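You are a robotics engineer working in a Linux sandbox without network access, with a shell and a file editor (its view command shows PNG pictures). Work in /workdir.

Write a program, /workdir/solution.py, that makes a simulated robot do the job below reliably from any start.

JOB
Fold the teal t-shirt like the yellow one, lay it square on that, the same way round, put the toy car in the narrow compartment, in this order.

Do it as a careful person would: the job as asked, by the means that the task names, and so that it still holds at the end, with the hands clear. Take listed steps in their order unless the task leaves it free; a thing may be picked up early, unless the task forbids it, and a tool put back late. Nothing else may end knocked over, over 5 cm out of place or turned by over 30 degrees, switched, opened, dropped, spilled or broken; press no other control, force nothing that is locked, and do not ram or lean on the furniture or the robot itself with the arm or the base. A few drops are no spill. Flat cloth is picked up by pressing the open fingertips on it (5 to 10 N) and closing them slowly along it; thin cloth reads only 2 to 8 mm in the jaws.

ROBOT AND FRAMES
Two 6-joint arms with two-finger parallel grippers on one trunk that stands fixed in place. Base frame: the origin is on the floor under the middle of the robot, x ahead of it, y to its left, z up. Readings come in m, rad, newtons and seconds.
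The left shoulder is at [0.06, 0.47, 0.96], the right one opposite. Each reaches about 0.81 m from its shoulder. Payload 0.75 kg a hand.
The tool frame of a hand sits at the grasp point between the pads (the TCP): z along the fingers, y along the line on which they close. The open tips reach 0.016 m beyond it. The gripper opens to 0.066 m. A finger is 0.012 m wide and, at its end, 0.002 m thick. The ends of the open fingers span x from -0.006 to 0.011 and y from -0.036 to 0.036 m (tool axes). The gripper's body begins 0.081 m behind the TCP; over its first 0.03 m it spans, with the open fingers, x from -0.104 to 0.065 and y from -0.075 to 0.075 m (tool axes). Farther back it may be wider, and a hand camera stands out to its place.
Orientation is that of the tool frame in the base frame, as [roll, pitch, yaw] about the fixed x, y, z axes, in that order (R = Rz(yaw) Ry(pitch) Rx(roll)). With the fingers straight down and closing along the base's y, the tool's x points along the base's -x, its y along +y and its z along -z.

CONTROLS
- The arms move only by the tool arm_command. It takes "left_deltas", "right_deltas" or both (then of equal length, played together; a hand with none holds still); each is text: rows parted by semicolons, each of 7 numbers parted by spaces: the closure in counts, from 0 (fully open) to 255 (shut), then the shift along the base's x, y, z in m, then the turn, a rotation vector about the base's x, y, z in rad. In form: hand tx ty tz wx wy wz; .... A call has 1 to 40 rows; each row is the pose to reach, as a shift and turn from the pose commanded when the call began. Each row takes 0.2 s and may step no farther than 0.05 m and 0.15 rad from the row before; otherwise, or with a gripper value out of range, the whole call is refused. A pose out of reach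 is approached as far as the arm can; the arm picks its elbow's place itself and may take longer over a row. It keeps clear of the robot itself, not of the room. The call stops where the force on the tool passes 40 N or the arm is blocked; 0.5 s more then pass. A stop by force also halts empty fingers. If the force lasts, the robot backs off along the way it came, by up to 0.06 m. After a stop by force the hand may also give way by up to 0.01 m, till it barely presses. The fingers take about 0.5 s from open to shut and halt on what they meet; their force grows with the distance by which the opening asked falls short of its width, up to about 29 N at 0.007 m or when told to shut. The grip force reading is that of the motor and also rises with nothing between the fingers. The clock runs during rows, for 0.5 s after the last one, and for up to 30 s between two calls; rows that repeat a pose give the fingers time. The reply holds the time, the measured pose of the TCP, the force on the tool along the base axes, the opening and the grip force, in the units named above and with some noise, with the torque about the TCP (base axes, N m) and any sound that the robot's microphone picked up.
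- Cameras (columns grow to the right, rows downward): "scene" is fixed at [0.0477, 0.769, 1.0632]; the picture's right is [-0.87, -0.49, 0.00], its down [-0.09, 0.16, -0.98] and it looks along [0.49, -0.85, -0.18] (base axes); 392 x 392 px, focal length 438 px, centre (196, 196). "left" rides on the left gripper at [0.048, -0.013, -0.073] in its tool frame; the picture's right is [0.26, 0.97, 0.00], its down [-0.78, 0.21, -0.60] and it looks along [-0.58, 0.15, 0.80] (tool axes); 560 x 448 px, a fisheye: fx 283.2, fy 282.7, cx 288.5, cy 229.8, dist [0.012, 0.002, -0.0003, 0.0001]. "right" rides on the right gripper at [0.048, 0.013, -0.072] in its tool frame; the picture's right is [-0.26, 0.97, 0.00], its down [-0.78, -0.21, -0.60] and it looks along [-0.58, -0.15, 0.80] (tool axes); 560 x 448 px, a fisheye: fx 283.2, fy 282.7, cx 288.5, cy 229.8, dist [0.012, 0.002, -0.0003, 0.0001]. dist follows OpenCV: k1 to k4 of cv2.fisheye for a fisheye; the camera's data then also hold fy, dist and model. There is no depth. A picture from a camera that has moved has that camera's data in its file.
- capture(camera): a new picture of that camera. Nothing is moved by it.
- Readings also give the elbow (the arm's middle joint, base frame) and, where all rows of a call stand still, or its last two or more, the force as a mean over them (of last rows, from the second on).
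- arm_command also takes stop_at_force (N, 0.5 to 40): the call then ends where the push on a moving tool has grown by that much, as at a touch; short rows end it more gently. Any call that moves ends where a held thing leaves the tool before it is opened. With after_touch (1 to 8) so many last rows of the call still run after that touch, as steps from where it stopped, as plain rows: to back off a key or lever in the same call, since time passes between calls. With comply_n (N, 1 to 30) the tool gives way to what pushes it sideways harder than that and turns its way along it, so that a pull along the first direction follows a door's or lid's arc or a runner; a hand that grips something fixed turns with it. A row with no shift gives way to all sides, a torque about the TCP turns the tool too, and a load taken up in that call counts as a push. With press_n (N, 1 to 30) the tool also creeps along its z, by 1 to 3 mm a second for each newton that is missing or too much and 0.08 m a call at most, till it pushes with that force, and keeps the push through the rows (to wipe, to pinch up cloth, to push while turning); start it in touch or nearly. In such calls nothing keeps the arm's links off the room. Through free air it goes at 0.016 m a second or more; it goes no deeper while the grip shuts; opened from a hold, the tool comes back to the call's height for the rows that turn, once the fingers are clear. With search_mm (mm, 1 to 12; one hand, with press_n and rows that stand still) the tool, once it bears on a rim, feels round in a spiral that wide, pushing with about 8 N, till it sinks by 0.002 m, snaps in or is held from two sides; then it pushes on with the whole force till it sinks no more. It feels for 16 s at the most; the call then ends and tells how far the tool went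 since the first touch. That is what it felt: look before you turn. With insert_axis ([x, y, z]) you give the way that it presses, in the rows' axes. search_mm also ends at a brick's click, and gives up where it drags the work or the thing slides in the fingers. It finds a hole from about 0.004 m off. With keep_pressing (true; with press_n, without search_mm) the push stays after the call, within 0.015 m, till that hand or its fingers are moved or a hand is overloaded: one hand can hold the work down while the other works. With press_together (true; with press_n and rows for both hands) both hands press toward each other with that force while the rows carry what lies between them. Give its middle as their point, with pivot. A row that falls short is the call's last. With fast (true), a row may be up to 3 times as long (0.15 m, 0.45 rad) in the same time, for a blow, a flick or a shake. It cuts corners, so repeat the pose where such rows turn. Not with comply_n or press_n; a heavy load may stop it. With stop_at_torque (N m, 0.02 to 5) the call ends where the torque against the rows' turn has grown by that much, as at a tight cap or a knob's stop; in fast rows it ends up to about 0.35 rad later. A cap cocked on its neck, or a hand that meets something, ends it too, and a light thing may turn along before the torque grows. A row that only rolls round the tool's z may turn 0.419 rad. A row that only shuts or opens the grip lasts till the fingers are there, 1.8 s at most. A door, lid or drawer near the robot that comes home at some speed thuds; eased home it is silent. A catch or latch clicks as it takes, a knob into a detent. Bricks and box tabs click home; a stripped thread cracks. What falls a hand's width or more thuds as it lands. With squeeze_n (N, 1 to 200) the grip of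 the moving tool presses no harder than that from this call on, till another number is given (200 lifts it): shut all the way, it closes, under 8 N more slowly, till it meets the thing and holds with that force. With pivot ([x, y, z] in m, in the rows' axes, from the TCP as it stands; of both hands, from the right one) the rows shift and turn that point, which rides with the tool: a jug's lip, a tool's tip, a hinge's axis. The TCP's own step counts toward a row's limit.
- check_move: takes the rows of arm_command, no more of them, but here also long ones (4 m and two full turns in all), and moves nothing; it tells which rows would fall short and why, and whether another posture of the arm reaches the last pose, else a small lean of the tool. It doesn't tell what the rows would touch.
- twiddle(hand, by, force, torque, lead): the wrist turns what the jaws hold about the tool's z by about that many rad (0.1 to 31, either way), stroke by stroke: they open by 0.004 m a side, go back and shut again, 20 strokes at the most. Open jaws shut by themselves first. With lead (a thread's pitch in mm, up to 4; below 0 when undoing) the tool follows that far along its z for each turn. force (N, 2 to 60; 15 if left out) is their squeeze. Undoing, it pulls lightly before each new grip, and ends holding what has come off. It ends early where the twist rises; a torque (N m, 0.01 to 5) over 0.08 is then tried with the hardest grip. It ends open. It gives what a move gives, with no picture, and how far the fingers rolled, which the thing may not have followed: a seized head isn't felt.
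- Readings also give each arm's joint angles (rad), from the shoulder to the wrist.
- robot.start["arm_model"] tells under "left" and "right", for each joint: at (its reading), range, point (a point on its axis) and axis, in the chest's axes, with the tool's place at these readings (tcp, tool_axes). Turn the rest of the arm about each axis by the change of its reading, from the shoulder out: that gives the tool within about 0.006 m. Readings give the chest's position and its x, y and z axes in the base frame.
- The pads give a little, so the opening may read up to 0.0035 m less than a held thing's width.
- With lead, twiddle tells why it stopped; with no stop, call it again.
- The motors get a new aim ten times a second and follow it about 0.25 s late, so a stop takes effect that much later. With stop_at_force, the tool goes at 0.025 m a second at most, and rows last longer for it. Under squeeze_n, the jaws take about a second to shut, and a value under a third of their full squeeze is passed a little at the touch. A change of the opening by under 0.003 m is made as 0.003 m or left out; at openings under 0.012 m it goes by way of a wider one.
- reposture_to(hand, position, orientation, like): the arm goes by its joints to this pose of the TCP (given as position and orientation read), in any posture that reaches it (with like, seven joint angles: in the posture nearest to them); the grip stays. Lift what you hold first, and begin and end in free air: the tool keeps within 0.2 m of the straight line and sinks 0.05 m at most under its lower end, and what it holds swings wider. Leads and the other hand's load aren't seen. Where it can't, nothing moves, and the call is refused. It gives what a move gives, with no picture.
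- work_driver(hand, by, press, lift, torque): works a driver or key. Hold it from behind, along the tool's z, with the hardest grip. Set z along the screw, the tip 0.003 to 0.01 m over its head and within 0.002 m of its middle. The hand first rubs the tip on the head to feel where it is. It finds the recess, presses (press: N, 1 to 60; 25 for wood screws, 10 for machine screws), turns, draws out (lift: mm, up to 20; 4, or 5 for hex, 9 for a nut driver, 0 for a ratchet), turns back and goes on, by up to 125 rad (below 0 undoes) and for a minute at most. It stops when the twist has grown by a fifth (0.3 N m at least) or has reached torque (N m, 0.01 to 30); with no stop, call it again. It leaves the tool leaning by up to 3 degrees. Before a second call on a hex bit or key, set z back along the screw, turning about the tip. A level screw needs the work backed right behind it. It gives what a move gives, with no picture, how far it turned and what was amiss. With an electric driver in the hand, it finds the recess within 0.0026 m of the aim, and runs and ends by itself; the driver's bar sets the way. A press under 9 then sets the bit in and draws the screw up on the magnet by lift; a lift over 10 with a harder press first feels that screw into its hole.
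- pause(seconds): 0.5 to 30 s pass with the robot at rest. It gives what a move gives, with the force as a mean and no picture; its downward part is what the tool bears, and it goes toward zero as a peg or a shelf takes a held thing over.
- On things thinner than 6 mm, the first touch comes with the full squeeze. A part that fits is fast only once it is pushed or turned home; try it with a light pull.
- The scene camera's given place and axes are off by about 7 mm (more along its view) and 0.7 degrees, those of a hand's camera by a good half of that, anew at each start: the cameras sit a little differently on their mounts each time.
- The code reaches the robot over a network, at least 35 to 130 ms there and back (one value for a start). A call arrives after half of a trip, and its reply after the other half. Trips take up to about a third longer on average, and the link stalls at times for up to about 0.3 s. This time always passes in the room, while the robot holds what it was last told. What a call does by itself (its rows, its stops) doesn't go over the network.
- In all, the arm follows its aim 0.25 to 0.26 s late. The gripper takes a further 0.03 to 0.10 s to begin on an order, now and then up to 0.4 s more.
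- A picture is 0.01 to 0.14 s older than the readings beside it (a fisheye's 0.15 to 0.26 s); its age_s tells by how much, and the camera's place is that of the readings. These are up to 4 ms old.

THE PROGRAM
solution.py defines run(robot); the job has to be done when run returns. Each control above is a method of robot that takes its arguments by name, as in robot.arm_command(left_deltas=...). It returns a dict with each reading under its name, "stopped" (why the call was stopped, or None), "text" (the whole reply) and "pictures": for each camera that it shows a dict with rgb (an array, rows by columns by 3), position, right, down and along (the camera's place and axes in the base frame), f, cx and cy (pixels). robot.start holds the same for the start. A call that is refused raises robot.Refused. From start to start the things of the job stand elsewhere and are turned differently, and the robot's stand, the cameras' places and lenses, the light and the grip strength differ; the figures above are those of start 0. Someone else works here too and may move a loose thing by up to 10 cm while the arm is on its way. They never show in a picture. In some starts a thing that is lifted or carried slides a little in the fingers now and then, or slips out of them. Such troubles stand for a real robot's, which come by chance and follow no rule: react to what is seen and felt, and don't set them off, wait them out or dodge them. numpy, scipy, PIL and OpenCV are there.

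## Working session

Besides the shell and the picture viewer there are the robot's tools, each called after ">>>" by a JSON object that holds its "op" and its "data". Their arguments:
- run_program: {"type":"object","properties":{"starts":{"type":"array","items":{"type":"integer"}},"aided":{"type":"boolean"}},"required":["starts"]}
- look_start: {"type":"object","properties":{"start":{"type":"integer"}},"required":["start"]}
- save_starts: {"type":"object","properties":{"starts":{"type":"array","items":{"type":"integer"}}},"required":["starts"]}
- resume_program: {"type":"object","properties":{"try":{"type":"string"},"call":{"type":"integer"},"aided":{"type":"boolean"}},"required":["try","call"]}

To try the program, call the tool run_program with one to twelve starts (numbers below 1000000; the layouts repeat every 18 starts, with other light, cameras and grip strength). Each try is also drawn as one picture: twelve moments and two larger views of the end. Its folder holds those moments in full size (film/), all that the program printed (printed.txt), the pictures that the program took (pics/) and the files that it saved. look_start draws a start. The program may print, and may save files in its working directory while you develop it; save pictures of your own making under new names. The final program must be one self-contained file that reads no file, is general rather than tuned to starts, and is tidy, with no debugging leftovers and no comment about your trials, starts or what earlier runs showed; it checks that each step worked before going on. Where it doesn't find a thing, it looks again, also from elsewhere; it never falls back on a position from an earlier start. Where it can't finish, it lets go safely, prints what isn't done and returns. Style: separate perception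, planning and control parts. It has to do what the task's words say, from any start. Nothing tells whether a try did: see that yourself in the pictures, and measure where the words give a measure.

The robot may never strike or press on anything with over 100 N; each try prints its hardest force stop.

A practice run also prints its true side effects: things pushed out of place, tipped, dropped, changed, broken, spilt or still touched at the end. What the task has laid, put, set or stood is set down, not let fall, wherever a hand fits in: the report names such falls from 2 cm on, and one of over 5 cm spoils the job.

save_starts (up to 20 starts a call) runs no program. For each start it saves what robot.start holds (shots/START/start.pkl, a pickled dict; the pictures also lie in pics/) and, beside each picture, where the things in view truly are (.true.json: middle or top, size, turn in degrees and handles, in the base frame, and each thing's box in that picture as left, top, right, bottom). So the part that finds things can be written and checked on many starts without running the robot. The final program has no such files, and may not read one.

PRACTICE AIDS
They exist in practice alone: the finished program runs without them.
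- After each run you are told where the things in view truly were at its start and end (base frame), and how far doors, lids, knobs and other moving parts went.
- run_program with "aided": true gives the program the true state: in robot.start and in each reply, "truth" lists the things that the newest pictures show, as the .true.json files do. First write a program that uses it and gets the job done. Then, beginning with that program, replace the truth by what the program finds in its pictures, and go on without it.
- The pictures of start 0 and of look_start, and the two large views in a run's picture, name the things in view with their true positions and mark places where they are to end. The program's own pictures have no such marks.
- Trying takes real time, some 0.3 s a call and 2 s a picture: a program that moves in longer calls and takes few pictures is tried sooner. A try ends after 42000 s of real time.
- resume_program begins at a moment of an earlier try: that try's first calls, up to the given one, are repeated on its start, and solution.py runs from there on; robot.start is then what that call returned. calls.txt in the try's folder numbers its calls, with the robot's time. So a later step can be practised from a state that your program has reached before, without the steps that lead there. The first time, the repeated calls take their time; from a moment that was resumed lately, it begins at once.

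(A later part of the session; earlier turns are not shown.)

```bash
cd /workdir; cat src/a_geometry.py src/b1_calibration.py
```

```text
"""Fold the teal t-shirt, lay it on the yellow one and put the toy car in the narrow compartment."""
import itertools
import re
from collections import namedtuple

import cv2
import numpy as np
from scipy import ndimage
from scipy.optimize import least_squares, minimize
from scipy.spatial import cKDTree
from scipy.spatial.transform import Rotation

# =====================================================================================
# Geometry
# =====================================================================================

HANDS = ("left", "right")
TABLE_Z = 0.74
TIP = 0.016                     # the fingertips lie this far beyond the TCP
FULL_OPENING = 0.066
UP = np.array([0.0, 0.0, 1.0])
FINGERS_DOWN = np.diag([-1.0, 1.0, -1.0])
rad = np.radians

Pose = namedtuple("Pose", "tip R")      # the point between the fingertips and the tool's axes


class Failure(Exception):
    """A step that could not be done."""


def unit(v):
    v = np.asarray(v, float)
    return v / max(np.linalg.norm(v), 1e-12)


def rot(w):
    return cv2.Rodrigues(np.asarray(w, float).reshape(3, 1))[0]


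def rotvec(R):
    return Rotation.from_matrix(R).as_rotvec()


def nearest_rotation(M):
    u, _, v = np.linalg.svd(M)
    return u @ v


def wrap(angle):
    return (angle + np.pi) % (2 * np.pi) - np.pi


def heading(v):
    return float(np.arctan2(v[1], v[0]))


def along(angle):
    return np.array([np.cos(angle), np.sin(angle)])


def perp(v):
    return np.array([-v[1], v[0]])


def dist(a, b):
    return float(np.linalg.norm(np.asarray(a, float) - b))


def above(xy, height):
    return np.array([xy[0], xy[1], TABLE_Z + height])


def tool_axes(yaw, lean=0.0, toward=None):
    """Fingers down with the camera facing `yaw`, the tips then swung by `lean` to `toward`."""
    toward = yaw if toward is None else toward
    return rot(lean * np.array([np.sin(toward), -np.cos(toward), 0.0])) @ rot(UP * yaw) @ FINGERS_DOWN


def between(a, b, t):
    return Pose(a.tip + t * (b.tip - a.tip), rot(t * rotvec(b.R @ a.R.T)) @ a.R)


class Arm:
    """Kinematics of one arm, and the errors between its readings and its true pose."""

    LINK_MASSES = (0.8, 0.8, 0.9)

    def __init__(self, model, chest):
        real = [0, 1, 3, 4, 5, 6]
        self.q0 = np.array(model["at"])[real]
        self.limits = np.array(model["range"])[real]
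        self.points = np.array(model["point"])[real] + chest
        self.axes = np.array([unit(a) for a in np.array(model["axis"])[real]])
        self.p0 = np.array(model["tcp"]) + chest
        self.R0 = nearest_rotation(np.array(model["tool_axes"]).T)
        self.shoulder = self.points[1]
        upper = self.points[2] - self.points[1]
        self.lengths = (np.linalg.norm(upper), dist(self.points[4], self.points[2]),
                        dist(self.p0, self.points[4]))
        self.sign = np.sign(self.axes[0, 2])
        self.bend = np.arctan2(upper[:2] @ along(self.sign * self.q0[0]), upper[2]) - self.q0[1]
        self.limits[2, 0] = self.bend + 0.1
        self.errors = np.zeros(18)      # joint offsets, joint sags, camera turn, camera shift

    def frames(self, q):
        """Points on the joints' axes, these axes, and the TCP's place and axes."""
        R, t, points, axes = np.eye(3), np.zeros(3), [], []
        for point, axis, angle in zip(self.points, self.axes, q - self.q0):
            points.append(R @ point + t)
            axes.append(R @ axis)
            turn = rot(axis * angle)
            t, R = R @ (point - turn @ point) + t, R @ turn
        return np.array(points), np.array(axes), R @ self.p0 + t, R @ self.R0

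    def forward(self, q):
        p, R = self.frames(q)[2:]
        return Pose(p + TIP * R[:, 2], R)

    def inverse(self, pose):
        l1, l2, l3 = self.lengths
        z = pose.R[:, 2]
        wrist = pose.tip - (l3 + TIP) * z - self.shoulder
        swing, reach = heading(wrist), np.linalg.norm(wrist)
        if not 0.05 < reach < l1 + l2:
            return None
        upper = (np.arctan2(np.hypot(*wrist[:2]), wrist[2])
                 - np.arccos((l1 ** 2 + reach ** 2 - l2 ** 2) / (2 * l1 * reach)))
        lower = upper + np.pi - np.arccos((l1 ** 2 + l2 ** 2 - reach ** 2) / (2 * l1 * l2))
        side = np.append(perp(along(swing)), 0.0)
        forearm = np.append(along(swing) * np.sin(lower), np.cos(lower))
        hinge = unit(np.cross(forearm, z))
        return np.array([
            self.sign * swing, upper - self.bend, lower - upper + self.bend,
            self.sign * np.arctan2(np.cross(side, hinge) @ forearm, side @ hinge),
            np.arccos(np.clip(forearm @ z, -1, 1)),
            self.sign * np.arctan2(np.cross(hinge, pose.R[:, 1]) @ z, hinge @ pose.R[:, 1])])

    def margin(self, pose):
        """The angle by which the nearest joint stays off its limit; below zero if out of reach."""
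        q = self.inverse(pose)
        if q is None:
            return -1.0
        return float(min((q - self.limits[:, 0]).min(), (self.limits[:, 1] - q).min(), q[4] - 0.1))

    def gravity_torque(self, q):
        points, axes, _, R = self.frames(q)
        centres = [(points[1] + points[2]) / 2, (points[2] + points[4]) / 2, points[4] + 0.09 * R[:, 2]]
        torque = np.zeros(6)
        for centre, mass, last in zip(centres, self.LINK_MASSES, (1, 2, 5)):
            moments = np.cross(centre - points[:last + 1], -9.81 * mass * UP)
            torque[:last + 1] += (moments * axes[:last + 1]).sum(1)
        return torque

    def joint_error(self, q):
        return self.errors[:6] + self.errors[6:12] * self.gravity_torque(q)

    def true_pose(self, read):
        q = self.inverse(read)
        return read if q is None else self.forward(q + self.joint_error(q))

    def bearing(self, point):
        return heading(np.asarray(point)[:2] - self.shoulder[:2])

    def radius(self, point):
        return dist(np.asarray(point)[:2], self.shoulder[:2])


class Camera:
    """A picture with the place and the lens of its camera."""

    def __init__(self, picture):
        self.rgb = picture["rgb"]
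        self.p = np.array(picture["position"], float)
        self.R = nearest_rotation(np.array([picture["right"], picture["down"], picture["along"]]).T)
        self.focal = np.array([picture["f"], picture.get("fy", picture["f"])])
        self.centre = np.array([picture["cx"], picture["cy"]])
        self.k = np.array(picture["dist"]) if "dist" in picture else None

    def stretch(self, angle):
        a2 = angle * angle
        return 1 + a2 * (self.k[0] + a2 * (self.k[1] + a2 * (self.k[2] + a2 * self.k[3])))

    def project(self, points):
        local = (np.asarray(points, float) - self.p) @ self.R
        if self.k is None:
            return local[..., :2] / np.maximum(local[..., 2:], 1e-6) * self.focal + self.centre
        off_axis = np.hypot(local[..., 0], local[..., 1])
        angle = np.arctan2(off_axis, local[..., 2])
        scale = angle * self.stretch(angle) / np.maximum(off_axis, 1e-9)
        return local[..., :2] * scale[..., None] * self.focal + self.centre

    def own_rays(self, pixels):
        m = (np.asarray(pixels, float) - self.centre) / self.focal
        bent = np.maximum(np.linalg.norm(m, axis=-1), 1e-9)
        angle = np.arctan(bent)
        if self.k is not None:
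            for _ in range(6):
                angle = bent / self.stretch(angle)
        return np.concatenate([m * (np.sin(angle) / bent)[..., None], np.cos(angle)[..., None]], -1)

    def rays(self, pixels):
        return self.own_rays(pixels) @ self.R.T

    def on_plane(self, pixels, z):
        d = self.rays(pixels)
        return self.p + d * ((z - self.p[2]) / d[..., 2])[..., None]
# =====================================================================================
# Perception: pictures and calibration
# =====================================================================================

Table = namedtuple("Table", "near far left")


class View(Camera):
    """A picture of a hand's camera, placed where the arm's errors say that it truly was."""

    def __init__(self, picture, arm, read):
        super().__init__(picture)
        self.arm, self.read_p, self.read_R = arm, self.p, self.R
        q = arm.inverse(read)
        self.joints, self.load = arm.frames(q)[:2], arm.gravity_torque(q)
        self.place()
        smooth = cv2.GaussianBlur(self.rgb.astype(np.float32), (0, 0), 0.8) + 4
        bright = smooth.mean(2) > 0.6 * np.percentile(smooth.mean(2), 85)
        tint = np.log(smooth / smooth.mean(2, keepdims=True))
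        plain = bright & (np.linalg.norm(tint - np.median(tint[bright], 0), axis=2) < 0.12)
        self.colour = smooth / np.median(smooth[plain if plain.any() else bright], 0)
        light = self.colour.max(2)
        black = cv2.morphologyEx((light < 0.3).astype(np.uint8), cv2.MORPH_OPEN, disc(2))
        dim = cv2.morphologyEx(((light < 0.52) & (self.colour.min(2) > 0.75 * light)).astype(np.uint8),
                               cv2.MORPH_OPEN, disc(1))
        self.hidden = cv2.dilate(ndimage.binary_propagation(black, mask=black | dim).astype(np.uint8), disc(4)) > 0

    def place(self):
        errors, R, t = self.arm.errors, np.eye(3), np.zeros(3)
        for point, axis, angle in zip(*self.joints, errors[:6] + errors[6:12] * self.load):
            turn = rot(axis * angle)
            t, R = R @ (point - turn @ point) + t, R @ turn
        self.p = R @ (self.read_p + self.read_R @ errors[15:]) + t
        self.R = R @ self.read_R @ rot(errors[12:15])


def disc(radius):
    return cv2.getStructuringElement(cv2.MORPH_ELLIPSE, (2 * radius + 1,) * 2)


def spread(items, count):
    """At most `count` of the items, taken evenly."""
    return items[np.linspace(0, len(items) - 1, min(len(items), count)).astype(int)]


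def sample(image, pixels):
    """The image's values at these (column, row) places; zero outside of it."""
    pixels = np.asarray(pixels, np.float32) - 0.5
    flat = pixels.ndim == 2
    values = cv2.remap(image.astype(np.float32), pixels[None] if flat else pixels, None, cv2.INTER_LINEAR)
    return values[0] if flat else values


def edge_points(view):
    """The picture's edges to a fraction of a pixel, strongest first, and the way across each."""
    shade = np.log(cv2.GaussianBlur(view.colour, (0, 0), 0.9) + 0.05)
    dx, dy = (cv2.Sobel(shade, cv2.CV_32F, *order) / 8 for order in ((1, 0), (0, 1)))
    channel = np.argmax(dx * dx + dy * dy, 2)[..., None]
    dx, dy = (np.take_along_axis(g, channel, 2)[..., 0] for g in (dx, dy))
    strength = np.hypot(dx, dy)
    edges = cv2.Canny((dx * 1e4).astype(np.int16), (dy * 1e4).astype(np.int16), 70, 130, L2gradient=True)
    edges[view.hidden] = edges[:4] = edges[-4:] = edges[:, :4] = edges[:, -4:] = 0
    rows, columns = np.nonzero(edges)
    peak = strength[rows, columns]
    across = np.c_[dx[rows, columns], dy[rows, columns]] / peak[:, None]
    pixels = np.c_[columns, rows] + 0.5
    before, after = sample(strength, pixels - across), sample(strength, pixels + across)
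    pixels += across * np.clip((before - after) / (2 * (before - 2 * peak + after) - 1e-9), -0.7, 0.7)[:, None]
    order = np.argsort(-peak)
    return pixels[order], across[order]


def straight_edges(view):
    """Eight rays along each long straight edge of the room, in the camera's axes."""
    pixels, across = edge_points(view)
    tint = sample(view.colour, pixels)
    plain = np.abs(np.log(tint[:, 0] / tint[:, 1])) < 0.13
    pixels, across = pixels[plain], across[plain]
    rays = view.own_rays(pixels)
    normals = np.cross(rays, view.own_rays(pixels + across[:, ::-1] * [-1, 1]))
    normals /= np.linalg.norm(normals, axis=1, keepdims=True)
    free, lines = np.ones(len(rays), bool), []
    for seed in range(len(rays)):
        if not free[seed]:
            continue
        members = np.nonzero(free & (normals @ normals[seed] > 0.985) & (rays @ rays[seed] > np.cos(0.08))
                             & (np.abs(rays @ normals[seed]) < 0.007))[0]
        for _ in range(6):
            if len(members) < 12:
                break
            plane = np.linalg.svd(rays[members], full_matrices=False)[2][2]
            plane *= np.sign(plane @ normals[seed])
            members = np.nonzero(free & (normals @ plane > 0.97) & (np.abs(rays @ plane) < 0.003))[0]
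            run = rays[members] @ np.cross(plane, rays[seed])
            members, run = members[np.argsort(run)], np.sort(run)
            piece = np.cumsum(np.diff(run, prepend=run[:1]) > 0.04)
            members = members[piece == piece[np.argmin(np.abs(run))]] if len(members) else members
        free[members] = free[seed] = False
        if len(members) >= 45:
            lines.append(np.array([unit(rays[part].mean(0)) for part in np.array_split(members, 8)]))
    return lines


def shared_features(views):
    """For each pair of views, the rays to the features that both show."""
    sift, found = cv2.SIFT_create(contrastThreshold=0.006, edgeThreshold=7), []
    for view in views:
        clear = cv2.erode((~view.hidden).astype(np.uint8), disc(3))
        points, codes = sift.detectAndCompute(cv2.cvtColor(view.rgb, cv2.COLOR_RGB2GRAY), clear)
        if len(points) > 5:
            rays = view.own_rays(np.array([p.pt for p in points]) + 0.25)
            found.append((view, rays, np.sqrt(codes / codes.sum(1, keepdims=True))))
    pairs = []
    for (a, rays_a, codes_a), (b, rays_b, codes_b) in itertools.combinations(found, 2):
        likeness = codes_a @ codes_b.T
        best, unlike = likeness.argmax(1), np.sqrt(np.maximum(1 - np.sort(likeness, 1)[:, -2:], 0))
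        good = (unlike[:, 1] < 0.78 * unlike[:, 0]) & (likeness.argmax(0)[best] == np.arange(len(best)))
        good &= np.abs(ray_gaps(a, rays_a, b, rays_b[best])) < 0.1
        if good.sum() >= 6 and dist(a.p, b.p) > 0.04:
            kept = spread(np.nonzero(good)[0], 12)
            pairs.append((a, rays_a[kept], b, rays_b[best[kept]]))
    return pairs


def ray_gaps(a, rays_a, b, rays_b):
    """The angles by which rays of two views miss each other."""
    base, rays_a, rays_b = unit(b.p - a.p), rays_a @ a.R.T, rays_b @ b.R.T
    side_a, side_b = np.cross(base, rays_a), np.cross(base, rays_b)
    return (side_a * rays_b).sum(1) / np.sqrt((side_a ** 2 + side_b ** 2).sum(1) + 1e-9)


def line_misfit(view, rays, axis, point=None):
    """The angles between an edge's rays and a line along that axis (through that point)."""
    rays = rays @ view.R.T
    return rays @ unit(np.cross(rays.mean(0) if point is None else point - view.p, np.eye(3)[axis]))


def table_edge(lines, axis, low, high, tolerance):
    """The place across `axis` where most edges agree at the table's height, and these edges."""
    seen = []
    for view, rays in lines:
        ways = rays @ view.R.T
        if ways[:, 2].max() < -0.2:
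            places = view.p + ways * ((TABLE_Z - view.p[2]) / ways[:, 2])[:, None]
            place, length = places[:, 1 - axis].mean(), np.ptp(places[:, axis])
            if low < place < high and length > 0.08 and np.ptp(places[:, 1 - axis]) < 6 * tolerance * length:
                seen.append((place, dist(ways[0], ways[-1]), view, rays))
    if not seen:
        return 0.0, []
    places, weights = np.array([s[:2] for s in seen]).T
    middle = places[np.argmax(np.exp(-((places[:, None] - places) / tolerance) ** 2) @ weights)]
    return middle, [s[2:] for s in seen if abs(s[0] - middle) < 1.5 * tolerance]


ERROR_SPREAD = np.r_[0.02, 0.02, 0.02, 0.05, 0.05, 0.08, 1e-4, 0.003, 0.003, 0.02, 0.02, 1e-4,
                     [0.007] * 3, [0.004] * 3]
EDGE_RANGES = ((1, 0.1, 0.5), (1, 0.82, 1.2), (0, 0.25, 0.75))     # the table's near, far and left edges


def softened(errors):
    """Residuals whose squares grow only slowly beyond one, so that outliers count for little."""
    return np.sign(errors) * np.sqrt(np.log1p(errors ** 2))


def calibrate(views, arms):
    """Find the arms' errors from the room's square edges and from features; gives the table."""
    lines = [(view, rays) for view in views for rays in straight_edges(view)]
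    pairs = shared_features(views)
    usual = [Pose(above((0.44, arm.shoulder[1] / 2), 0.1), FINGERS_DOWN) for arm in arms]

    def apply(x):
        for arm, errors in zip(arms, x[:36].reshape(2, 18)):
            arm.errors = errors * ERROR_SPREAD
        for view in views:
            view.place()

    def residuals(x, scale, square, edges):
        apply(x)
        angles = [ray_gaps(*pair) for pair in pairs] + [line_misfit(*line) for line in square]
        for (axis, _, _), (_, members), place in zip(EDGE_RANGES, edges, x[36:] / 100):
            angles += 3 * [line_misfit(*line, axis, above((place, place), 0)) for line in members]
        tips = [(arm.true_pose(pose).tip - pose.tip) / 0.0015 for arm, pose in zip(arms, usual)]
        return np.concatenate([0.3 * softened(np.concatenate(angles + [[]]) / scale), *tips, x[:36]])

    x = np.zeros(39)
    for scale, tolerance in ((0.02, 0.0), (0.006, 0.02), (0.003, 0.012), (0.0015, 0.006)):
        edges = [table_edge(lines, *limits, tolerance) for limits in EDGE_RANGES]
        x[36:] = [100 * place for place, _ in edges]
        square = [(view, rays, axis) for view, rays in lines for axis in range(3)
                  if np.abs(line_misfit(view, rays, axis)).max() < 4 * scale * dist(rays[0], rays[-1])]
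        x = least_squares(residuals, x, args=(scale, square, edges), max_nfev=6).x
        apply(x)
    if not all(members for _, members in edges):
        raise Failure("the table's edges are not seen")
    return Table(*x[36:] / 100)
```

```bash
cd /workdir; cat src/b2_things.py src/b3_shirt.py
```

```text
# =====================================================================================
# Perception: the things on the table
# =====================================================================================

class Block(namedtuple("Block", "centre yaw size top")):
    """An upright block; its first size is measured along `yaw`."""

    def local(self, points):
        return (np.asarray(points)[..., :2] - self.centre) @ np.c_[along(self.yaw), perp(along(self.yaw))]

    def distance(self, points):
        """How far points lie outside of its outline, seen from above."""
        beyond = np.abs(self.local(points)) - np.asarray(self.size) / 2
        return np.linalg.norm(np.maximum(beyond, 0), axis=-1) + np.minimum(beyond.max(-1), 0)

    def at(self, offsets):
        """The places that lie so far ahead and to the left of its middle."""
        return self.centre + np.asarray(offsets) @ np.array([along(self.yaw), perp(along(self.yaw))])

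    def corners(self):
        return self.at(np.array([(1, 1), (1, -1), (-1, -1), (-1, 1)]) * self.size / 2)

    def carried(self, old, new):
        """Where this block is once the block `old`, which holds it, has become `new`."""
        return self._replace(centre=new.at(old.local(self.centre)), yaw=self.yaw + new.yaw - old.yaw)

    def facing(self, direction):
        """The same block, with the one of its four yaws that is nearest to the direction."""
        quarters = int(np.round(wrap(direction - self.yaw) / (np.pi / 2)))
        size = np.asarray(self.size)[::-1] if quarters % 2 else self.size
        return self._replace(yaw=wrap(self.yaw + quarters * np.pi / 2), size=size)


COLOURS = {     # bounds on log(red / green) and log(blue / green), the table being grey
    "teal": (-3.0, -0.3, -0.08, 0.28),
    "pink": (0.15, 0.62, 0.055, 0.4),
    "red": (0.62, 3.0, -0.06, 0.3),
    "yellow": (-0.1, 0.22, -3.0, -0.33),
}


def coloured(view, name):
    red, blue = np.log(view.colour[..., 0] / view.colour[..., 1]), np.log(view.colour[..., 2] / view.colour[..., 1])
    low_red, high_red, low_blue, high_blue = COLOURS[name]
    return (low_red < red) & (red < high_red) & (low_blue < blue) & (blue < high_blue)


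class Plan:
    """A map of a level plane, seen from above."""

    def __init__(self, z, low=(0.1, -0.75), high=(1.1, 0.7), cell=0.004):
        self.low, self.cell = np.array(low, float), cell
        x, y = np.meshgrid(np.arange(low[0], high[0], cell), np.arange(low[1], high[1], cell))
        self.points = np.dstack([x, y, np.full_like(x, z)])

    def places(self, pixels):
        return self.low + np.asarray(pixels) * self.cell

    def pixels(self, places):
        return (np.asarray(places)[..., :2] - self.low) / self.cell

    def blend(self, views, image_of):
        """The mean of the views' images on this plane, steep and near views counting most."""
        total, weights = 0.0, 0.0
        for view in views:
            pixels = view.project(self.points)
            steepness = (view.p[2] - self.points[..., 2]) / np.linalg.norm(self.points - view.p, axis=2)
            weight = (sample(~view.hidden, pixels) > 0.99) * np.maximum(steepness, 0) ** 4
            total, weights = total + weight * sample(image_of(view), pixels), weights + weight
        return total / np.maximum(weights, 1e-6), weights > 0.01

    def filled(self, outline):
        mask = np.zeros(self.points.shape[:2], np.uint8)
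        return cv2.fillPoly(mask, [np.int32(np.round(self.pixels(outline)))], 1)

    def patches(self, mask, least_area):
        """The outlines of the mask's patches, the largest first."""
        outlines = cv2.findContours(mask.astype(np.uint8), cv2.RETR_EXTERNAL, cv2.CHAIN_APPROX_NONE)[0]
        return [self.places(outline[:, 0]) for outline in sorted(outlines, key=cv2.contourArea, reverse=True)
                if cv2.contourArea(outline) * self.cell ** 2 > least_area]


def block_around(points, top):
    centre, size, angle = cv2.minAreaRect(np.float32(points))
    return Block(np.array(centre), rad(angle), np.array(size), top)


def coloured_blocks(views, names, top, least_area):
    """Rough blocks around the patches that show these colours at a height."""
    plan = Plan(top)
    share, _ = plan.blend(views, lambda view: sum(coloured(view, name) for name in names))
    mask = cv2.morphologyEx((share > 0.55).astype(np.uint8), cv2.MORPH_CLOSE, disc(3))
    return [block_around(outline, top) for outline in plan.patches(mask, least_area)]


def outline_rays(view, names, near, bottom):
    """The rays along the outline of the coloured thing that the rough block `near` stands for."""
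    mask = sum(coloured(view, name) for name in names).astype(np.uint8)
    mask = cv2.morphologyEx(cv2.morphologyEx(mask, cv2.MORPH_CLOSE, disc(2)), cv2.MORPH_OPEN, disc(1))
    outlines = cv2.findContours(mask, cv2.RETR_EXTERNAL, cv2.CHAIN_APPROX_NONE)[0]
    pixels = np.concatenate([outline[:, 0] for outline in outlines if len(outline) > 30] + [np.zeros((0, 2))]) + 0.5
    rays = view.rays(pixels)
    pixels = pixels[(rays[:, 2] < -0.3) & (np.abs(block_misfit(near, bottom, view.p, rays)) < 0.02)]
    if len(pixels) < 20:
        return np.zeros((0, 3))
    hull = cv2.convexHull(np.float32(view.on_plane(pixels, near.top)[:, :2]))
    depth = np.array([cv2.pointPolygonTest(hull, tuple(p), True) for p in view.on_plane(pixels, near.top)[:, :2]])
    visible = cv2.erode((~view.hidden).astype(np.uint8), disc(3), borderValue=0)
    return view.rays(spread(pixels[(depth < 0.003) & (sample(visible, pixels) > 0.5)], 80))


def block_misfit(block, bottom, origin, rays):
    """How far rays pass outside of a block."""
    heights = np.linspace(bottom, block.top, 5)[:, None]
    places = origin + rays * ((heights - origin[2]) / np.minimum(rays[:, 2], -0.01))[..., None]
    return block.distance(places).min(0) * np.abs(rays[:, 2])


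def fit_block(views, names, guess, bottom=TABLE_Z):
    """The block whose outline fits the coloured thing's in all the views."""
    outlines = [(view.p, outline_rays(view, names, guess, bottom)) for view in views]
    if sum(len(rays) for _, rays in outlines) < 30:
        return guess
    x = start = np.r_[guess.centre, guess.yaw, guess.size, guess.top]
    leeway = np.array([0.02, 0.02, 0.3, 0.02, 0.02, 0.002])

    def residuals(x, scale):
        block = Block(x[:2], x[2], x[3:5], x[5])
        misfits = np.concatenate([block_misfit(block, bottom, *outline) for outline in outlines])
        return np.r_[0.3 * softened(misfits / scale), (x - start) / leeway]

    for scale in (0.006, 0.002):
        x = least_squares(residuals, x, args=(scale,), x_scale=leeway, max_nfev=20).x
    return Block(x[:2], x[2], x[3:5], x[5])


def star_centre(views, outline, height):
    """The middle of the white print on the shirt within this outline, or None."""
    plan = Plan(height, outline.min(0) - 0.02, outline.max(0) + 0.02, 0.002)
    white, _ = plan.blend(views, lambda view: (np.abs(np.log(view.colour / view.colour[..., 1:2])).max(2) < 0.2)
                          & (view.colour[..., 1] > 0.6))
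    stars = plan.patches((white > 0.5) & (cv2.erode(plan.filled(outline), disc(6)) > 0), 0.0004)
    return stars[0].mean(0) if stars else None


BOX_HEIGHT, PILE_HEIGHT, CAR_HEIGHT = 0.068, 0.042, 0.03
CAR_BODY, CAR_SIZE = (0.067, 0.024), (0.074, 0.041)


def find_pile(views):
    """The yellow shirt, its yaw pointing to its collar."""
    top = TABLE_Z + PILE_HEIGHT
    blocks = coloured_blocks(views, ["yellow"], top, 0.015)
    if not blocks:
        return None
    steep = sorted(views, key=lambda view: unit(np.append(blocks[0].centre, top) - view.p)[2])
    pile = fit_block(steep[:3], ["yellow"], blocks[0], top - 0.012)
    star = star_centre(views, pile.corners(), top)
    return None if star is None else pile.facing(heading(pile.centre - star))


def find_box(views, pile):
    """The box that the pile lies in, its yaw pointing from its narrow compartment to the pile."""
    blocks = coloured_blocks(views, ["pink", "yellow", "teal"], TABLE_Z + BOX_HEIGHT, 0.03)
    blocks = [block for block in blocks if block.distance(pile.centre) < 0]
    if not blocks:
        return None
    box = fit_block(views, ["pink"], fit_block(views, ["pink"], blocks[0]))
    lengthwise = along(box.yaw + np.argmax(box.size) * np.pi / 2)
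    return box.facing(heading(lengthwise * np.sign(lengthwise @ along(pile.yaw))))


def find_compartment(views, box, pile):
    """The narrow compartment: it lies between the box's end and the bright top of the divider."""
    plan = Plan(box.top, box.centre - 0.2, box.centre + 0.2, 0.002)
    brightness, seen = plan.blend(views, lambda view: view.colour[..., 2] * coloured(view, "pink"))
    local = box.local(plan.points)
    inside = seen & (np.abs(local[..., 1]) < 0.4 * box.size[1])
    widths = 2 * box.local(pile.centre)[0] + np.arange(-0.016, 0.025, 0.002)
    profile = np.array([brightness[inside & (np.abs(local[..., 0] + box.size[0] / 2 - width) < 0.0015)].mean()
                        for width in widths])
    width = widths[np.argmax(profile - ndimage.grey_opening(profile, 7))]
    return Block(box.at(((width - box.size[0]) / 2, 0)), box.yaw, np.array([width, box.size[1]]) - 0.006, box.top)


def find_car(views):
    """The red thing that has the toy car's size, its yaw pointing along it."""
    cars = []
    for block in coloured_blocks(views, ["red"], TABLE_Z + CAR_HEIGHT, 0.0008):
        block = fit_block(views, ["red"], block, TABLE_Z + 0.008)
        cars.append(block.facing(block.yaw + np.argmax(block.size) * np.pi / 2))
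    car = min(cars, key=lambda car: dist(car.size, CAR_BODY), default=None)
    return car._replace(size=np.array(CAR_SIZE)) if car and dist(car.size, CAR_BODY) < 0.022 else None


def free_room(views, car):
    """Places on the table, and how far each lies from all things but the car."""
    plan = Plan(TABLE_Z + 0.01)
    bare, seen = plan.blend(views, lambda view: (np.abs(np.log(view.colour / view.colour[..., 1:2])).max(2) < 0.09)
                            & (np.abs(np.log(view.colour[..., 1])) < 0.4))
    taken = ((bare < 0.5) | ~seen) & (car.distance(plan.points) > 0.025)
    taken = cv2.morphologyEx(taken.astype(np.uint8), cv2.MORPH_OPEN, disc(1))
    return plan.points[..., :2].reshape(-1, 2), ndimage.distance_transform_edt(taken == 0).ravel() * plan.cell
# =====================================================================================
# Perception: the teal shirt
# =====================================================================================

Corner = namedtuple("Corner", "place inward sharpness")


class Shirt(namedtuple("Shirt", "outline star whole")):
    """The lying shirt: its outline (counter-clockwise, a point every 2 mm), the middle of its print
    if that shows, and whether all of the outline was in sight."""

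    def block(self, direction):
        return block_around(self.outline, TABLE_Z).facing(direction)

    def fill(self):
        """The share of its block that it covers."""
        return cv2.contourArea(np.float32(self.outline)) / np.prod(self.block(0.0).size)

    def corners(self, side=0.03):
        """The outline's jutting corners; `sharpness` is the angle by which the outline turns there."""
        steps, outline = int(side / 0.002), self.outline
        before, after = outline - np.roll(outline, steps, 0), np.roll(outline, -steps, 0) - outline
        turn = wrap(np.arctan2(after[:, 1], after[:, 0]) - np.arctan2(before[:, 1], before[:, 0]))
        peaks = (turn == ndimage.maximum_filter1d(turn, 2 * steps, mode="wrap")) & (turn > rad(30))
        return [Corner(outline[i], unit(unit(after[i]) - unit(before[i])), turn[i]) for i in np.nonzero(peaks)[0]]

    def corner_near(self, place):
        near = [c for c in self.corners(0.024) if c.sharpness > rad(45) and dist(c.place, place) < 0.035]
        return min(near, key=lambda c: dist(c.place, place), default=None)

    def nearest(self, place):
        return self.outline[np.argmin(np.linalg.norm(self.outline - place, axis=1))]

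    def sides(self, block, ahead):
        """Its left and its right edge, so far ahead of the middle of its block."""
        local = block.local(self.outline)
        across = local[np.abs(local[:, 0] - ahead) < 0.005, 1]
        return block.at([(ahead, across.max()), (ahead, across.min())])


def find_shirt(views, height):
    """The shirt whose edges lie at this height over the table, or None."""
    plan = Plan(TABLE_Z + height, (0.1, -0.55), (0.95, 0.7), 0.002)
    share, seen = plan.blend(views, lambda view: coloured(view, "teal"))
    outlines = plan.patches(cv2.morphologyEx((share > 0.7).astype(np.uint8), cv2.MORPH_CLOSE, disc(2)), 0.006)
    if not outlines:
        return None
    outline = outlines[0] if cv2.contourArea(np.float32(outlines[0]), True) > 0 else outlines[0][::-1]
    outline = ndimage.gaussian_filter1d(outline, 1.0, axis=0, mode="wrap")
    run = np.r_[0, np.cumsum(np.linalg.norm(np.roll(outline, -1, 0) - outline, axis=1))]
    outline = np.c_[tuple(np.interp(np.arange(0, run[-1], 0.002), run[:-1], line, period=run[-1])
                          for line in outline.T)]
    rim = cv2.dilate(plan.filled(outline), disc(4)) - cv2.erode(plan.filled(outline), disc(1))
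    return Shirt(outline, star_centre(views, outline, TABLE_Z + height), bool(seen[rim > 0].all()))


def hanging_ends(views, holder):
    """The ends of the hanging shirt, the lowest first: for each, its middle 2 cm above its tip."""
    offsets = np.arange(-0.14, 0.141, 0.004)
    heights = np.arange(holder[2] - 0.5, holder[2] - 0.15, 0.004)
    space = np.stack(np.meshgrid(holder[0] + offsets, holder[1] + offsets, heights, indexing="ij"), -1)
    possible, witnesses = np.ones(space.shape[:3], bool), np.zeros(space.shape[:3])
    for view in views:
        pixels = view.project(space.reshape(-1, len(heights), 3))
        teal = cv2.dilate(coloured(view, "teal").astype(np.uint8), disc(1))
        teal, seen = (sample(image, pixels).reshape(possible.shape) > 0.5 for image in (teal, ~view.hidden))
        possible &= teal | ~seen
        witnesses += teal
    labels, count = ndimage.label(possible & (witnesses >= 2))
    if not count:
        return []
    cloth = labels == 1 + np.argmax(np.bincount(labels.ravel())[1:])
    underside = np.where(cloth.any(2), cloth.argmax(2), len(heights))
    ends = []
    for level in range(underside.min(), underside.min() + 12):
        lobes = ndimage.label(underside <= level + 5, np.ones((3, 3)))[0]
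        for lobe in np.unique(lobes[underside == level]):
            if underside[lobes == lobe].min() == level:
                ends.append(np.append(space[lobes == lobe, 0, :2].mean(0), heights[0] + 0.004 * level + 0.016))
    return ends


# The shirt's pattern: across from its middle line, and up from its hem.
HEM_CORNER, ARMPIT, SLEEVE_TIP, SHOULDER = np.array([(0.135, 0.0), (0.146, 0.217), (0.231, 0.272), (0.128, 0.332)])
SLEEVE = [ARMPIT, (0.182, 0.202), SLEEVE_TIP, SHOULDER]
COLLAR = [(0.056, 0.368), (0.05, 0.376), (0.025, 0.364), (0.0, 0.362)]
MIRROR = np.array([-1.0, 1.0])


def stitched(corners):
    """Points every 6 mm along a line through the corners."""
    corners = np.array(corners, float)
    return np.concatenate([np.linspace(a, b, int(dist(a, b) / 0.006) + 1, endpoint=False)
                           for a, b in zip(corners, corners[1:])])


OPEN_SLEEVE = stitched([(0.144, 0.18)] + SLEEVE + COLLAR[:1])
OPEN_SIDE = stitched([(0.0, 0.0), HEM_CORNER] + SLEEVE + COLLAR)
OPEN_TOP = stitched([(0.142, 0.14)] + SLEEVE + COLLAR + [MIRROR * p for p in COLLAR[-2::-1] + [SHOULDER]])


class Lie(namedtuple("Lie", "origin angle fit")):
    """How the pattern lies on the table, and the share of it that the outline bears out."""

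    def axes(self):
        return np.array([along(self.angle), perp(along(self.angle))])

    def table(self, points):
        return self.origin + np.asarray(points) @ self.axes()

    def pattern(self, places):
        return (np.asarray(places)[..., :2] - self.origin) @ self.axes().T


def fit_pattern(shirt, part, tip=SLEEVE_TIP):
    """Where a part of the pattern fits the shirt's outline best; `tip` is a corner of that part."""
    tree = cKDTree(shirt.outline)

    def gaps(x):
        return tree.query(Lie(x[:2], x[2], 0).table(part))[0]

    tries = [np.append(corner.place - Lie(0.0, angle, 0).table(tip), angle)
             for corner in shirt.corners() for angle in rad(np.arange(0, 360, 6))]
    tries.sort(key=lambda x: np.minimum(gaps(x), 0.025).sum())
    fits = [minimize(lambda x: np.log1p((gaps(x) / 0.005) ** 2).sum(), x, method="Nelder-Mead",
                     options={"initial_simplex": x + np.r_[np.zeros((1, 3)), np.diag([0.01, 0.01, 0.06])],
                              "xatol": 3e-4, "fatol": 0.1}) for x in tries[:4]]
    if not fits:
        return Lie(np.zeros(2), 0.0, 0.0)
    x = min(fits, key=lambda fit: fit.fun).x
    return Lie(x[:2], wrap(x[2]), float(np.mean(gaps(x) < 0.012)))


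def open_sleeve_tips(shirt):
    """The corners that are the tips of sleeves lying flat."""
    tips = []
    for side in (np.ones(2), MIRROR):
        lie = fit_pattern(shirt, OPEN_SLEEVE * side, SLEEVE_TIP * side)
        if lie.fit > 0.95:
            tips.append(shirt.corner_near(lie.table(SLEEVE_TIP * side)))
    return [tip for tip in tips if tip]


def folded_edge(shirt, lie):
    """How far from the middle line the side opposite the open one ends, from the hem to the shoulder."""
    points = lie.pattern(shirt.outline)
    return np.array([-points[np.abs(points[:, 1] - up) < 0.004, 0].min(initial=0.0)
                     for up in np.linspace(0.03, 0.32, 16)])
```

```bash
cd /workdir; cat src/c_planning.py
```

```text
# =====================================================================================
# Planning: poses
# =====================================================================================

HAND_HULL = np.array([(0.065, 0.0, -0.09), (0.03, 0.075, -0.097), (0.03, -0.075, -0.097), (-0.03, 0.075, -0.097),
                      (-0.03, -0.075, -0.097), (0.0, 0.06, -0.06), (0.0, -0.06, -0.06), (-0.115, 0.0, -0.125)])
CAMERA_PLACE, CLEAR_SIGHT = np.array([0.048, 0.0, -0.089]), np.array([-0.22, 0.0, 1.0])     # in the tool's axes
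GOOD_MARGIN = 0.15
NEAREST_X = 0.265       # the hands keep this far from the trunk
SIDES = {"left": 1, "right": -1}
REST = {h: Pose(np.array([0.36, 0.3 * side, 1.08]), FINGERS_DOWN) for h, side in SIDES.items()}


def raised(pose, height):
    return Pose(pose.tip + UP * height, pose.R)


def backed(pose, distance):
    return Pose(pose.tip - pose.R[:, 2] * distance, pose.R)


def yaw_of(pose):
    return heading(-perp(pose.R[:2, 1]))


def nearer_way_round(yaw, direction):
    """The yaw or its opposite, whichever is nearer to the direction."""
    return direction + wrap(2 * (yaw - direction)) / 2


def reaching(arm, tip, yaw, toward=None, least=0.0):
    """The pose at `tip` that leans least, toward the arm's bearing unless told otherwise."""
    tip = np.asarray(tip, float)
    toward = arm.bearing(tip) if toward is None else toward
    most = 50 + 400 * np.clip(tip[2] - TABLE_Z - 0.04, 0, 0.15)
    poses = [Pose(tip, tool_axes(yaw, lean, toward)) for lean in np.arange(least, rad(most), rad(2))]
    return max(poses, key=lambda pose: min(arm.margin(pose), GOOD_MARGIN))


def sidelong(arm, tip, yaw, toward, lean=rad(40)):
    """A pose that leans this way, or as nearly so as the arm's reach allows."""
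    sense = np.sign(wrap(arm.bearing(tip) - toward))
    poses = [Pose(tip, tool_axes(yaw, lean + min(swing / 2, rad(9)), toward + sense * swing))
             for swing in rad(np.arange(0, 50, 2))]
    return max(poses, key=lambda pose: min(arm.margin(pose), 0.1))


def pinching(arm, place, yaw, height=0.0):
    """The pose for a pinch: it leans only so that both fingertips stay level."""
    toward = nearer_way_round(yaw, arm.bearing(place))
    R = reaching(arm, above(place, height - 0.012), yaw, toward).R
    return Pose(above(place, height) + 0.006 * np.clip(R[2, 0] / 0.15, -1, 1) * R[:, 0], R)


def scooping(arm, edge, inward, yaw, depth, height, opening):
    """A pose leaning over an edge, its lower fingertip at that depth within the edge and that height."""
    R = sidelong(arm, above(edge + along(inward) * 0.04, 0.015), yaw, inward).R
    return Pose(above(edge + along(inward) * depth, height) + R[:, 1] * np.sign(R[2, 1]) * opening / 2, R)


def viewing(arm, target, height, yaw):
    """A pose whose camera sees the target from that height, clear of the fingers."""
    poses = []
    for lean in rad(sorted(range(-20, 50, 2), key=abs)):
        R = tool_axes(yaw, lean, arm.bearing(target))
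        sight = R @ CLEAR_SIGHT
        poses.append(Pose(above(target, 0.0) + sight * height / sight[2] - R @ CAMERA_PLACE, R))
    return max(poses, key=lambda pose: min(arm.margin(pose), GOOD_MARGIN, arm.radius(pose.tip) - 0.1,
                                           GOOD_MARGIN + pose.tip[0] - NEAREST_X))


def survey_poses(shift):
    """Poses of both hands whose pictures, taken together, show the table from many sides."""
    plan = [((0.36, 0.30, 1.12), 0, 0, 0), ((0.44, 0.42, 1.05), 60, 0, 0), ((0.42, 0.38, 1.0), 20, 25, -90),
            ((0.40, 0.25, 1.0), -20, 25, 90), ((0.34, 0.2, 0.92), -10, 0, 0), ((0.42, 0.26, 1.10), -80, 0, 0),
            ((0.56, 0.25, 1.08), -150, 22, -25), ((0.52, 0.22, 1.05), -30, 15, -25)]
    return [{h: Pose((np.array(tip) + shift) * [1, side, 1], tool_axes(rad(yaw * side), rad(lean), rad(toward * side)))
             for h, side in SIDES.items()} for tip, yaw, lean, toward in plan]


# =====================================================================================
# Planning: unfolding and folding
# =====================================================================================

Bench = namedtuple("Bench", "near right left")      # the part of the table where the shirt is folded
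STRIP_WIDTH, STRIP_LENGTH, PACKET_SIZE = 0.162, 0.385, np.array([0.195, 0.18])
HANGING_END_Z, HANGING_LENGTH = 0.93, 0.41


def bench_on(table):
    return Bench(table.near, min(-0.05, table.left - 0.39), table.left)


def ways_through(arms, legs, yaws):
    """Poses for both hands; a leg gives each hand's x, y, height and, unless it is the usual one, yaw."""
    return {h: [reaching(arms[h], above(leg[i][:2], leg[i][2]), (*leg[i], yaws[i])[3]) for leg in legs]
            for i, h in enumerate(HANDS)}


def corner_to_lift(arm, shirt, bench, attempt):
    """The corner to lift the shirt by: a sleeve's tip if one is known, else sharp corners in turn."""
    def usable(corner):
        return (arm.radius(corner.place) < 0.67 and corner.place[0] > bench.near + 0.005
                and bench.right - 0.03 < corner.place[1] < bench.left)

    corners = sorted(filter(usable, shirt.corners()), key=lambda c: arm.radius(c.place) + (c.sharpness < rad(60)))
    tips = [tip for tip in open_sleeve_tips(shirt) if usable(tip)] if attempt else []
    choice = tips or corners[:3]
    return choice[attempt % len(choice)] if choice else None


def corner_pinch(arm, corner, depth):
    place = corner.place + depth * corner.inward
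    return pinching(arm, place, nearer_way_round(heading(corner.inward), arm.bearing(place)))


def hanging_place(bench):
    return np.array([max(bench.near + 0.14, 0.42), bench.right + 0.17])


def hoisting(arm, start, bench):
    place = hanging_place(bench)
    return [raised(start, 0.04),
            reaching(arm, np.append((start.tip[:2] + place) / 2, 1.1), arm.bearing(place), least=rad(30)),
            reaching(arm, np.append(place, HANGING_END_Z + HANGING_LENGTH), arm.bearing(place), least=rad(60))]


def round_the_hanging_end(arm, bench):
    """Three poses on an arc round the hanging shirt's end, looking at it."""
    place = hanging_place(bench)
    ways = arm.bearing(place) + rad([45, 0, -40])
    return [Pose(np.append(place + [0, -0.03] - along(way) * 0.18, HANGING_END_Z + 0.04), tool_axes(way, rad(lean)))
            for way, lean in zip(ways, (65, 42, 65))]


def taking_the_end(arm, bench, end):
    pose = Pose(end, tool_axes(arm.bearing(hanging_place(bench)) - rad(35), rad(78)))
    return [backed(pose, distance) for distance in (0.06, 0.02, -0.008)]


def diagonal_lay(arms, bench, span):
    """Stretch the shirt between the hands, then lay it down while drawing it toward the robot."""
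    x, y = np.clip(bench.near + 0.015, 0.27, 0.35), min(bench.right + 0.05, bench.left - 0.41)
    start = hanging_place(bench)[0] + 0.03
    legs = [((start, y + 0.33, 0.5), (start, y + 0.03, 0.26))]
    legs += [((x + ahead, y + span - 0.02, height), (x + ahead, y, height))
             for ahead, height in ((0.23, 0.335), (0.275, 0.305), (0.195, 0.215), (0.035, 0.06), (0.0, 0.02))]
    return ways_through(arms, legs, rad([-45, 60]))


def setting_down(arm, start, bench):
    """A way that lays cloth, held by one hand, down on the bench."""
    place = hanging_place(bench)
    if start.tip[2] < TABLE_Z + 0.04 and start.tip[0] > bench.near:
        return [start]
    out = along(arm.bearing(place))
    return [reaching(arm, above(place + ahead * out, height), arm.bearing(place))
            for ahead, height in ((0.0, 0.38), (0.05, 0.27), (-0.1, 0.03))]


def shoulder_pinch(arm, shirt, lie, depth):
    """A pinch on the shoulder, beside the collar, where the first fold is to run."""
    points = lie.pattern(shirt.outline)
    top = points[np.abs(points[:, 0] - 0.105) < 0.004, 1].max()
    return pinching(arm, lie.table((0.105, top - depth)), lie.angle)


def curtain_lay(arms, bench, held):
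    """Lift the shirt by a shoulder and a hem corner and lay it out flat, the held side folded over.

    Gives both hands' ways, and the right hand's further way that turns the hem corner over."""
    left, right = held["left"].tip, held["right"].tip
    x, y, span = max(bench.near + 0.04, 0.29), bench.right + 0.012, dist(left[:2], right[:2])
    far, yaws = min(x + 0.44, 0.795), (0.0, rad(65))
    yaw = yaw_of(held["left"])
    legs = [((left[0] - 0.01, left[1], 0.05, yaw), (right[0] + 0.005, right[1] + 0.003, 0.04)),
            ((x + 0.2, y + span - 0.02, 0.26, yaw / 2), (x + 0.08, y, 0.24))]
    for x_left, up_left, x_right, up_right in (
            (far - 0.16, 0.375, far - 0.24, 0.36), (far, 0.345, far - 0.10, 0.32), (x + 0.36, 0.29, x + 0.31, 0.26),
            (x + 0.28, 0.245, x + 0.255, 0.21), (x + 0.15, 0.14, x + 0.13, 0.125),
            (x + 0.02, 0.035, x - 0.005, 0.045), (x, 0.018, x - 0.03, 0.025)):
        apart = np.sqrt(span ** 2 - (x_left - x_right) ** 2 - (up_left - up_right) ** 2)
        legs.append(((x_left, y + apart, up_left), (x_right, y, up_right)))
    turning = [reaching(arms["right"], above((x + ahead, y), height), yaws[1])
               for ahead, height in ((-0.025, 0.042), (-0.005, 0.042), (0.008, 0.03), (0.015, 0.016))]
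    return ways_through(arms, legs, yaws), turning


def hem_pinch(arm, corner, depth):
    return pinching(arm, corner.place + depth * corner.inward, heading(corner.inward) - np.pi / 2)


def sleeve_pinch(arm, shirt, lie, depth):
    """A pinch on the sleeve's upper edge near its tip, with the wrist wound up for turning it over."""
    outward = unit(lie.table(SLEEVE_TIP) - lie.table(SHOULDER))
    place = shirt.nearest(lie.table(SLEEVE_TIP) - 0.03 * outward) - depth * perp(outward)
    return pinching(arm, place, min(heading(outward) + np.pi, arm.bearing(place) + rad(160)))


def side_fold(arms, lie, held, crease):
    """Fold the open side over at the crease; the left hand rolls so that the sleeve turns over with it."""
    left, right = (lie.pattern(held[h].tip) for h in HANDS)
    sleeve, hem = left[0] - crease, max(right[0] - crease - 0.004, 0.038)
    yaws = [yaw_of(held[h]) % (2 * np.pi) for h in HANDS]
    ways = {h: [] for h in HANDS}
    for out, up, up_hem, rolled in ((0.97, 0.2, 0.015, 0.0), (0.6, 0.65, 0.035, 0.25), (0.05, 0.98, 0.048, 0.5),
                                    (-0.4, 0.88, 0.045, 0.75), (-0.75, 0.55, 0.033, 0.95), (-0.97, 0.2, 0.018, 1.0)):
        yaw = yaws[0] + rolled * (lie.angle + rad(30) - yaws[0])
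        tip = above(lie.table((crease + out * sleeve, left[1])), up * sleeve)
        ways["left"].append(sidelong(arms["left"], tip, yaw, lie.angle - np.pi / 2, rad(35)) if rolled
                            else Pose(tip, held["left"].R))
        tip = above(lie.table((right[0] - hem + out * hem, right[1])), up_hem)
        ways["right"].append(reaching(arms["right"], tip, yaws[1]))
    return ways


def strip_swing(arm, bench, strip):
    """Draw the strip round by its hem end, on an arc, till the collar points to the robot."""
    radius, start, end = 0.205, strip.yaw - np.pi, rad(-10)
    first = strip.at((0.085 - strip.size[0] / 2 + radius, 0))
    last = np.array([min(bench.near + 0.317, 0.655), 0.12]) - radius * along(end)
    poses = []
    for share in np.linspace(0, 1, 9):
        angle, pivot = start + share * (end - start), first + min(share / 0.375, 1) * (last - first)
        poses.append(pinching(arm, pivot + radius * along(angle), angle, 0.005))
    return poses


def side_scoops(block, edges):
    """For each hand its edge, the heading that leads in from there, and its yaw."""
    return {h: (edge, block.yaw - side * np.pi / 2, block.yaw) for (h, side), edge in zip(SIDES.items(), edges)}


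PACKET_Y = 0.12
FLIP_HOLD, CARRY_HOLD = 0.085, 0.06     # how far from the collar the hands hold for the last fold, and for carrying


def collar_flip(arms, bench, strip, edges):
    """Draw the strip back, then roll its collar half over the hem half, low, so that the sides stay folded."""
    start = strip._replace(centre=np.mean(edges, 0))
    back = strip._replace(centre=np.array([max(bench.near - 0.085, NEAREST_X), PACKET_Y]), yaw=0.0)
    half, end = dist(*edges) / 2 - 0.013, strip.size[0] - FLIP_HOLD - 0.083
    legs = [(start, 0.0, 0.02, 0), (back, 0.015, 0.025, 0), (back, 0.0, 0.06, 45), (back, 0.01, 0.075, 85),
            (back, 0.05, 0.085, 120), (back, end - 0.01, 0.085, 135), (back, end, 0.055, 146),
            (back, end - 0.003, 0.03, 150)]
    return abreast(arms, half, legs)


def abreast(arms, half, legs):
    """Ways for hands that hold both sides; a leg gives a block, how far ahead in it, the height and the roll."""
    return {h: [sidelong(arms[h], above(block.at((ahead, side * half)), height), block.yaw + side * rad(roll),
                         block.yaw - side * np.pi / 2) for block, ahead, height, roll in legs]
            for h, side in SIDES.items()}


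def carrying(arms, packet, edges, pile):
    """Carry the packet onto the pile: its hanging fold touches first, and the rest is laid out from there."""
    half, hold = dist(*edges) / 2 - 0.02, packet.local(np.mean(edges, 0))[0]
    top = pile.top - TABLE_Z
    legs = [(packet, 0.0, 0.04, 0), (packet, -0.025, 0.12, -10), (packet, -0.03, 0.2, -15), (pile, -0.07, 0.2, -15),
            (pile, -0.06, top + 0.11, -15), (pile, -0.015, top + 0.07, -15), (pile, 0.008, top + 0.045, -10),
            (pile, 0.008, top + 0.026, 0)]
    return abreast(arms, half, [(block, hold + ahead, *rest) for block, ahead, *rest in legs])


# =====================================================================================
# Planning: the box and the car
# =====================================================================================

def wall_grip(arm, box, height):
    """A pose astride the box's end wall."""
    return reaching(arm, above(box.at((-box.size[0] / 2, 0)), height), box.yaw + np.pi / 2)


def box_places(box, xs, ys, yaws):
    return [box._replace(centre=np.array([x, y]), yaw=yaw) for yaw in yaws for x in xs for y in ys]


def box_for_laying(arms, bench, box, pile, packet, edges):
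    """Where the box must stand for both hands to reach the pile, with room to take up the packet."""
    edge, inward, yaw = side_scoops(packet, edges)["right"]
    poses = [scooping(arms["right"], edge, inward, yaw, depth, 0.0, FULL_OPENING) for depth in (-0.016, 0.02)]
    hand = np.concatenate([pose.tip + HAND_HULL @ pose.R.T for pose in poses])
    hand = hand[hand[:, 2] < box.top + 0.01]

    def worth(place):
        sides = pile.carried(box, place).at([(0.045, 0.075), (0.045, -0.075)])
        return min(min(0.73 - arms[h].radius(side) for h, side in zip(HANDS, sides)),
                   place.distance(hand).min() - 0.008, packet.distance(place.corners()).min() - 0.02,
                   place.at((-box.size[0] / 2, 0))[0] - NEAREST_X + 0.015, place.centre[0] - bench.near - 0.06,
                   0.025) - 0.01 * abs(place.yaw) - 0.01 * dist(place.centre, box.centre)

    return max(box_places(box, np.arange(0.38, 0.62, 0.01), np.arange(-0.25, -0.14, 0.01), rad([0, 10, 20, 30])),
               key=worth)


def box_off_the_bench(bench, box):
    """Where the box leaves the bench free: where it stands, if it does so there."""
    outline = stitched(np.r_[box.corners(), box.corners()[:1]])
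    if outline[outline[:, 0] < bench.near + 0.36, 1].max(initial=-1.0) < bench.right - 0.045:
        return box
    return box._replace(centre=np.array([max(box.centre[0], bench.near + 0.3), bench.right - 0.06 - box.size[1] / 2]),
                        yaw=0.0)


def room_from_box(places, bench, box):
    """How far places lie from the bench and from the ways on which the box will be moved."""
    stops = [box, box_off_the_bench(bench, box),
             box._replace(centre=np.array([max(bench.near + 0.1, 0.42), -0.22]), yaw=rad(10))]
    passing = [a._replace(centre=a.centre + share * (b.centre - a.centre), yaw=a.yaw + share * (b.yaw - a.yaw))
               for a, b in itertools.combinations(stops, 2) for share in np.linspace(0, 1, 6)]
    return np.min([block.distance(places) for block in passing] + [bench.right - 0.1 - places[:, 1]], 0)


def parking_place(arm, bench, box, places, room):
    """The roomiest place for the car to wait at, its length along the table's edge or across it."""
    radius = np.linalg.norm(places - arm.shoulder[:2], axis=1)
    usable = (0.21 < radius) & (radius < 0.5) & (places[:, 0] > bench.near + 0.04) & (places[:, 1] > -0.55)
    places, room = places[usable], room[usable]
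    return places[np.argmax(np.minimum(room, room_from_box(places, bench, box)))]


CAR_GRIP = 0.015        # the fingertips' height over the car's underside


def car_grip(arm, place, yaw, height):
    return reaching(arm, above(place, height), nearer_way_round(yaw, arm.bearing(place) + rad(20)))
```

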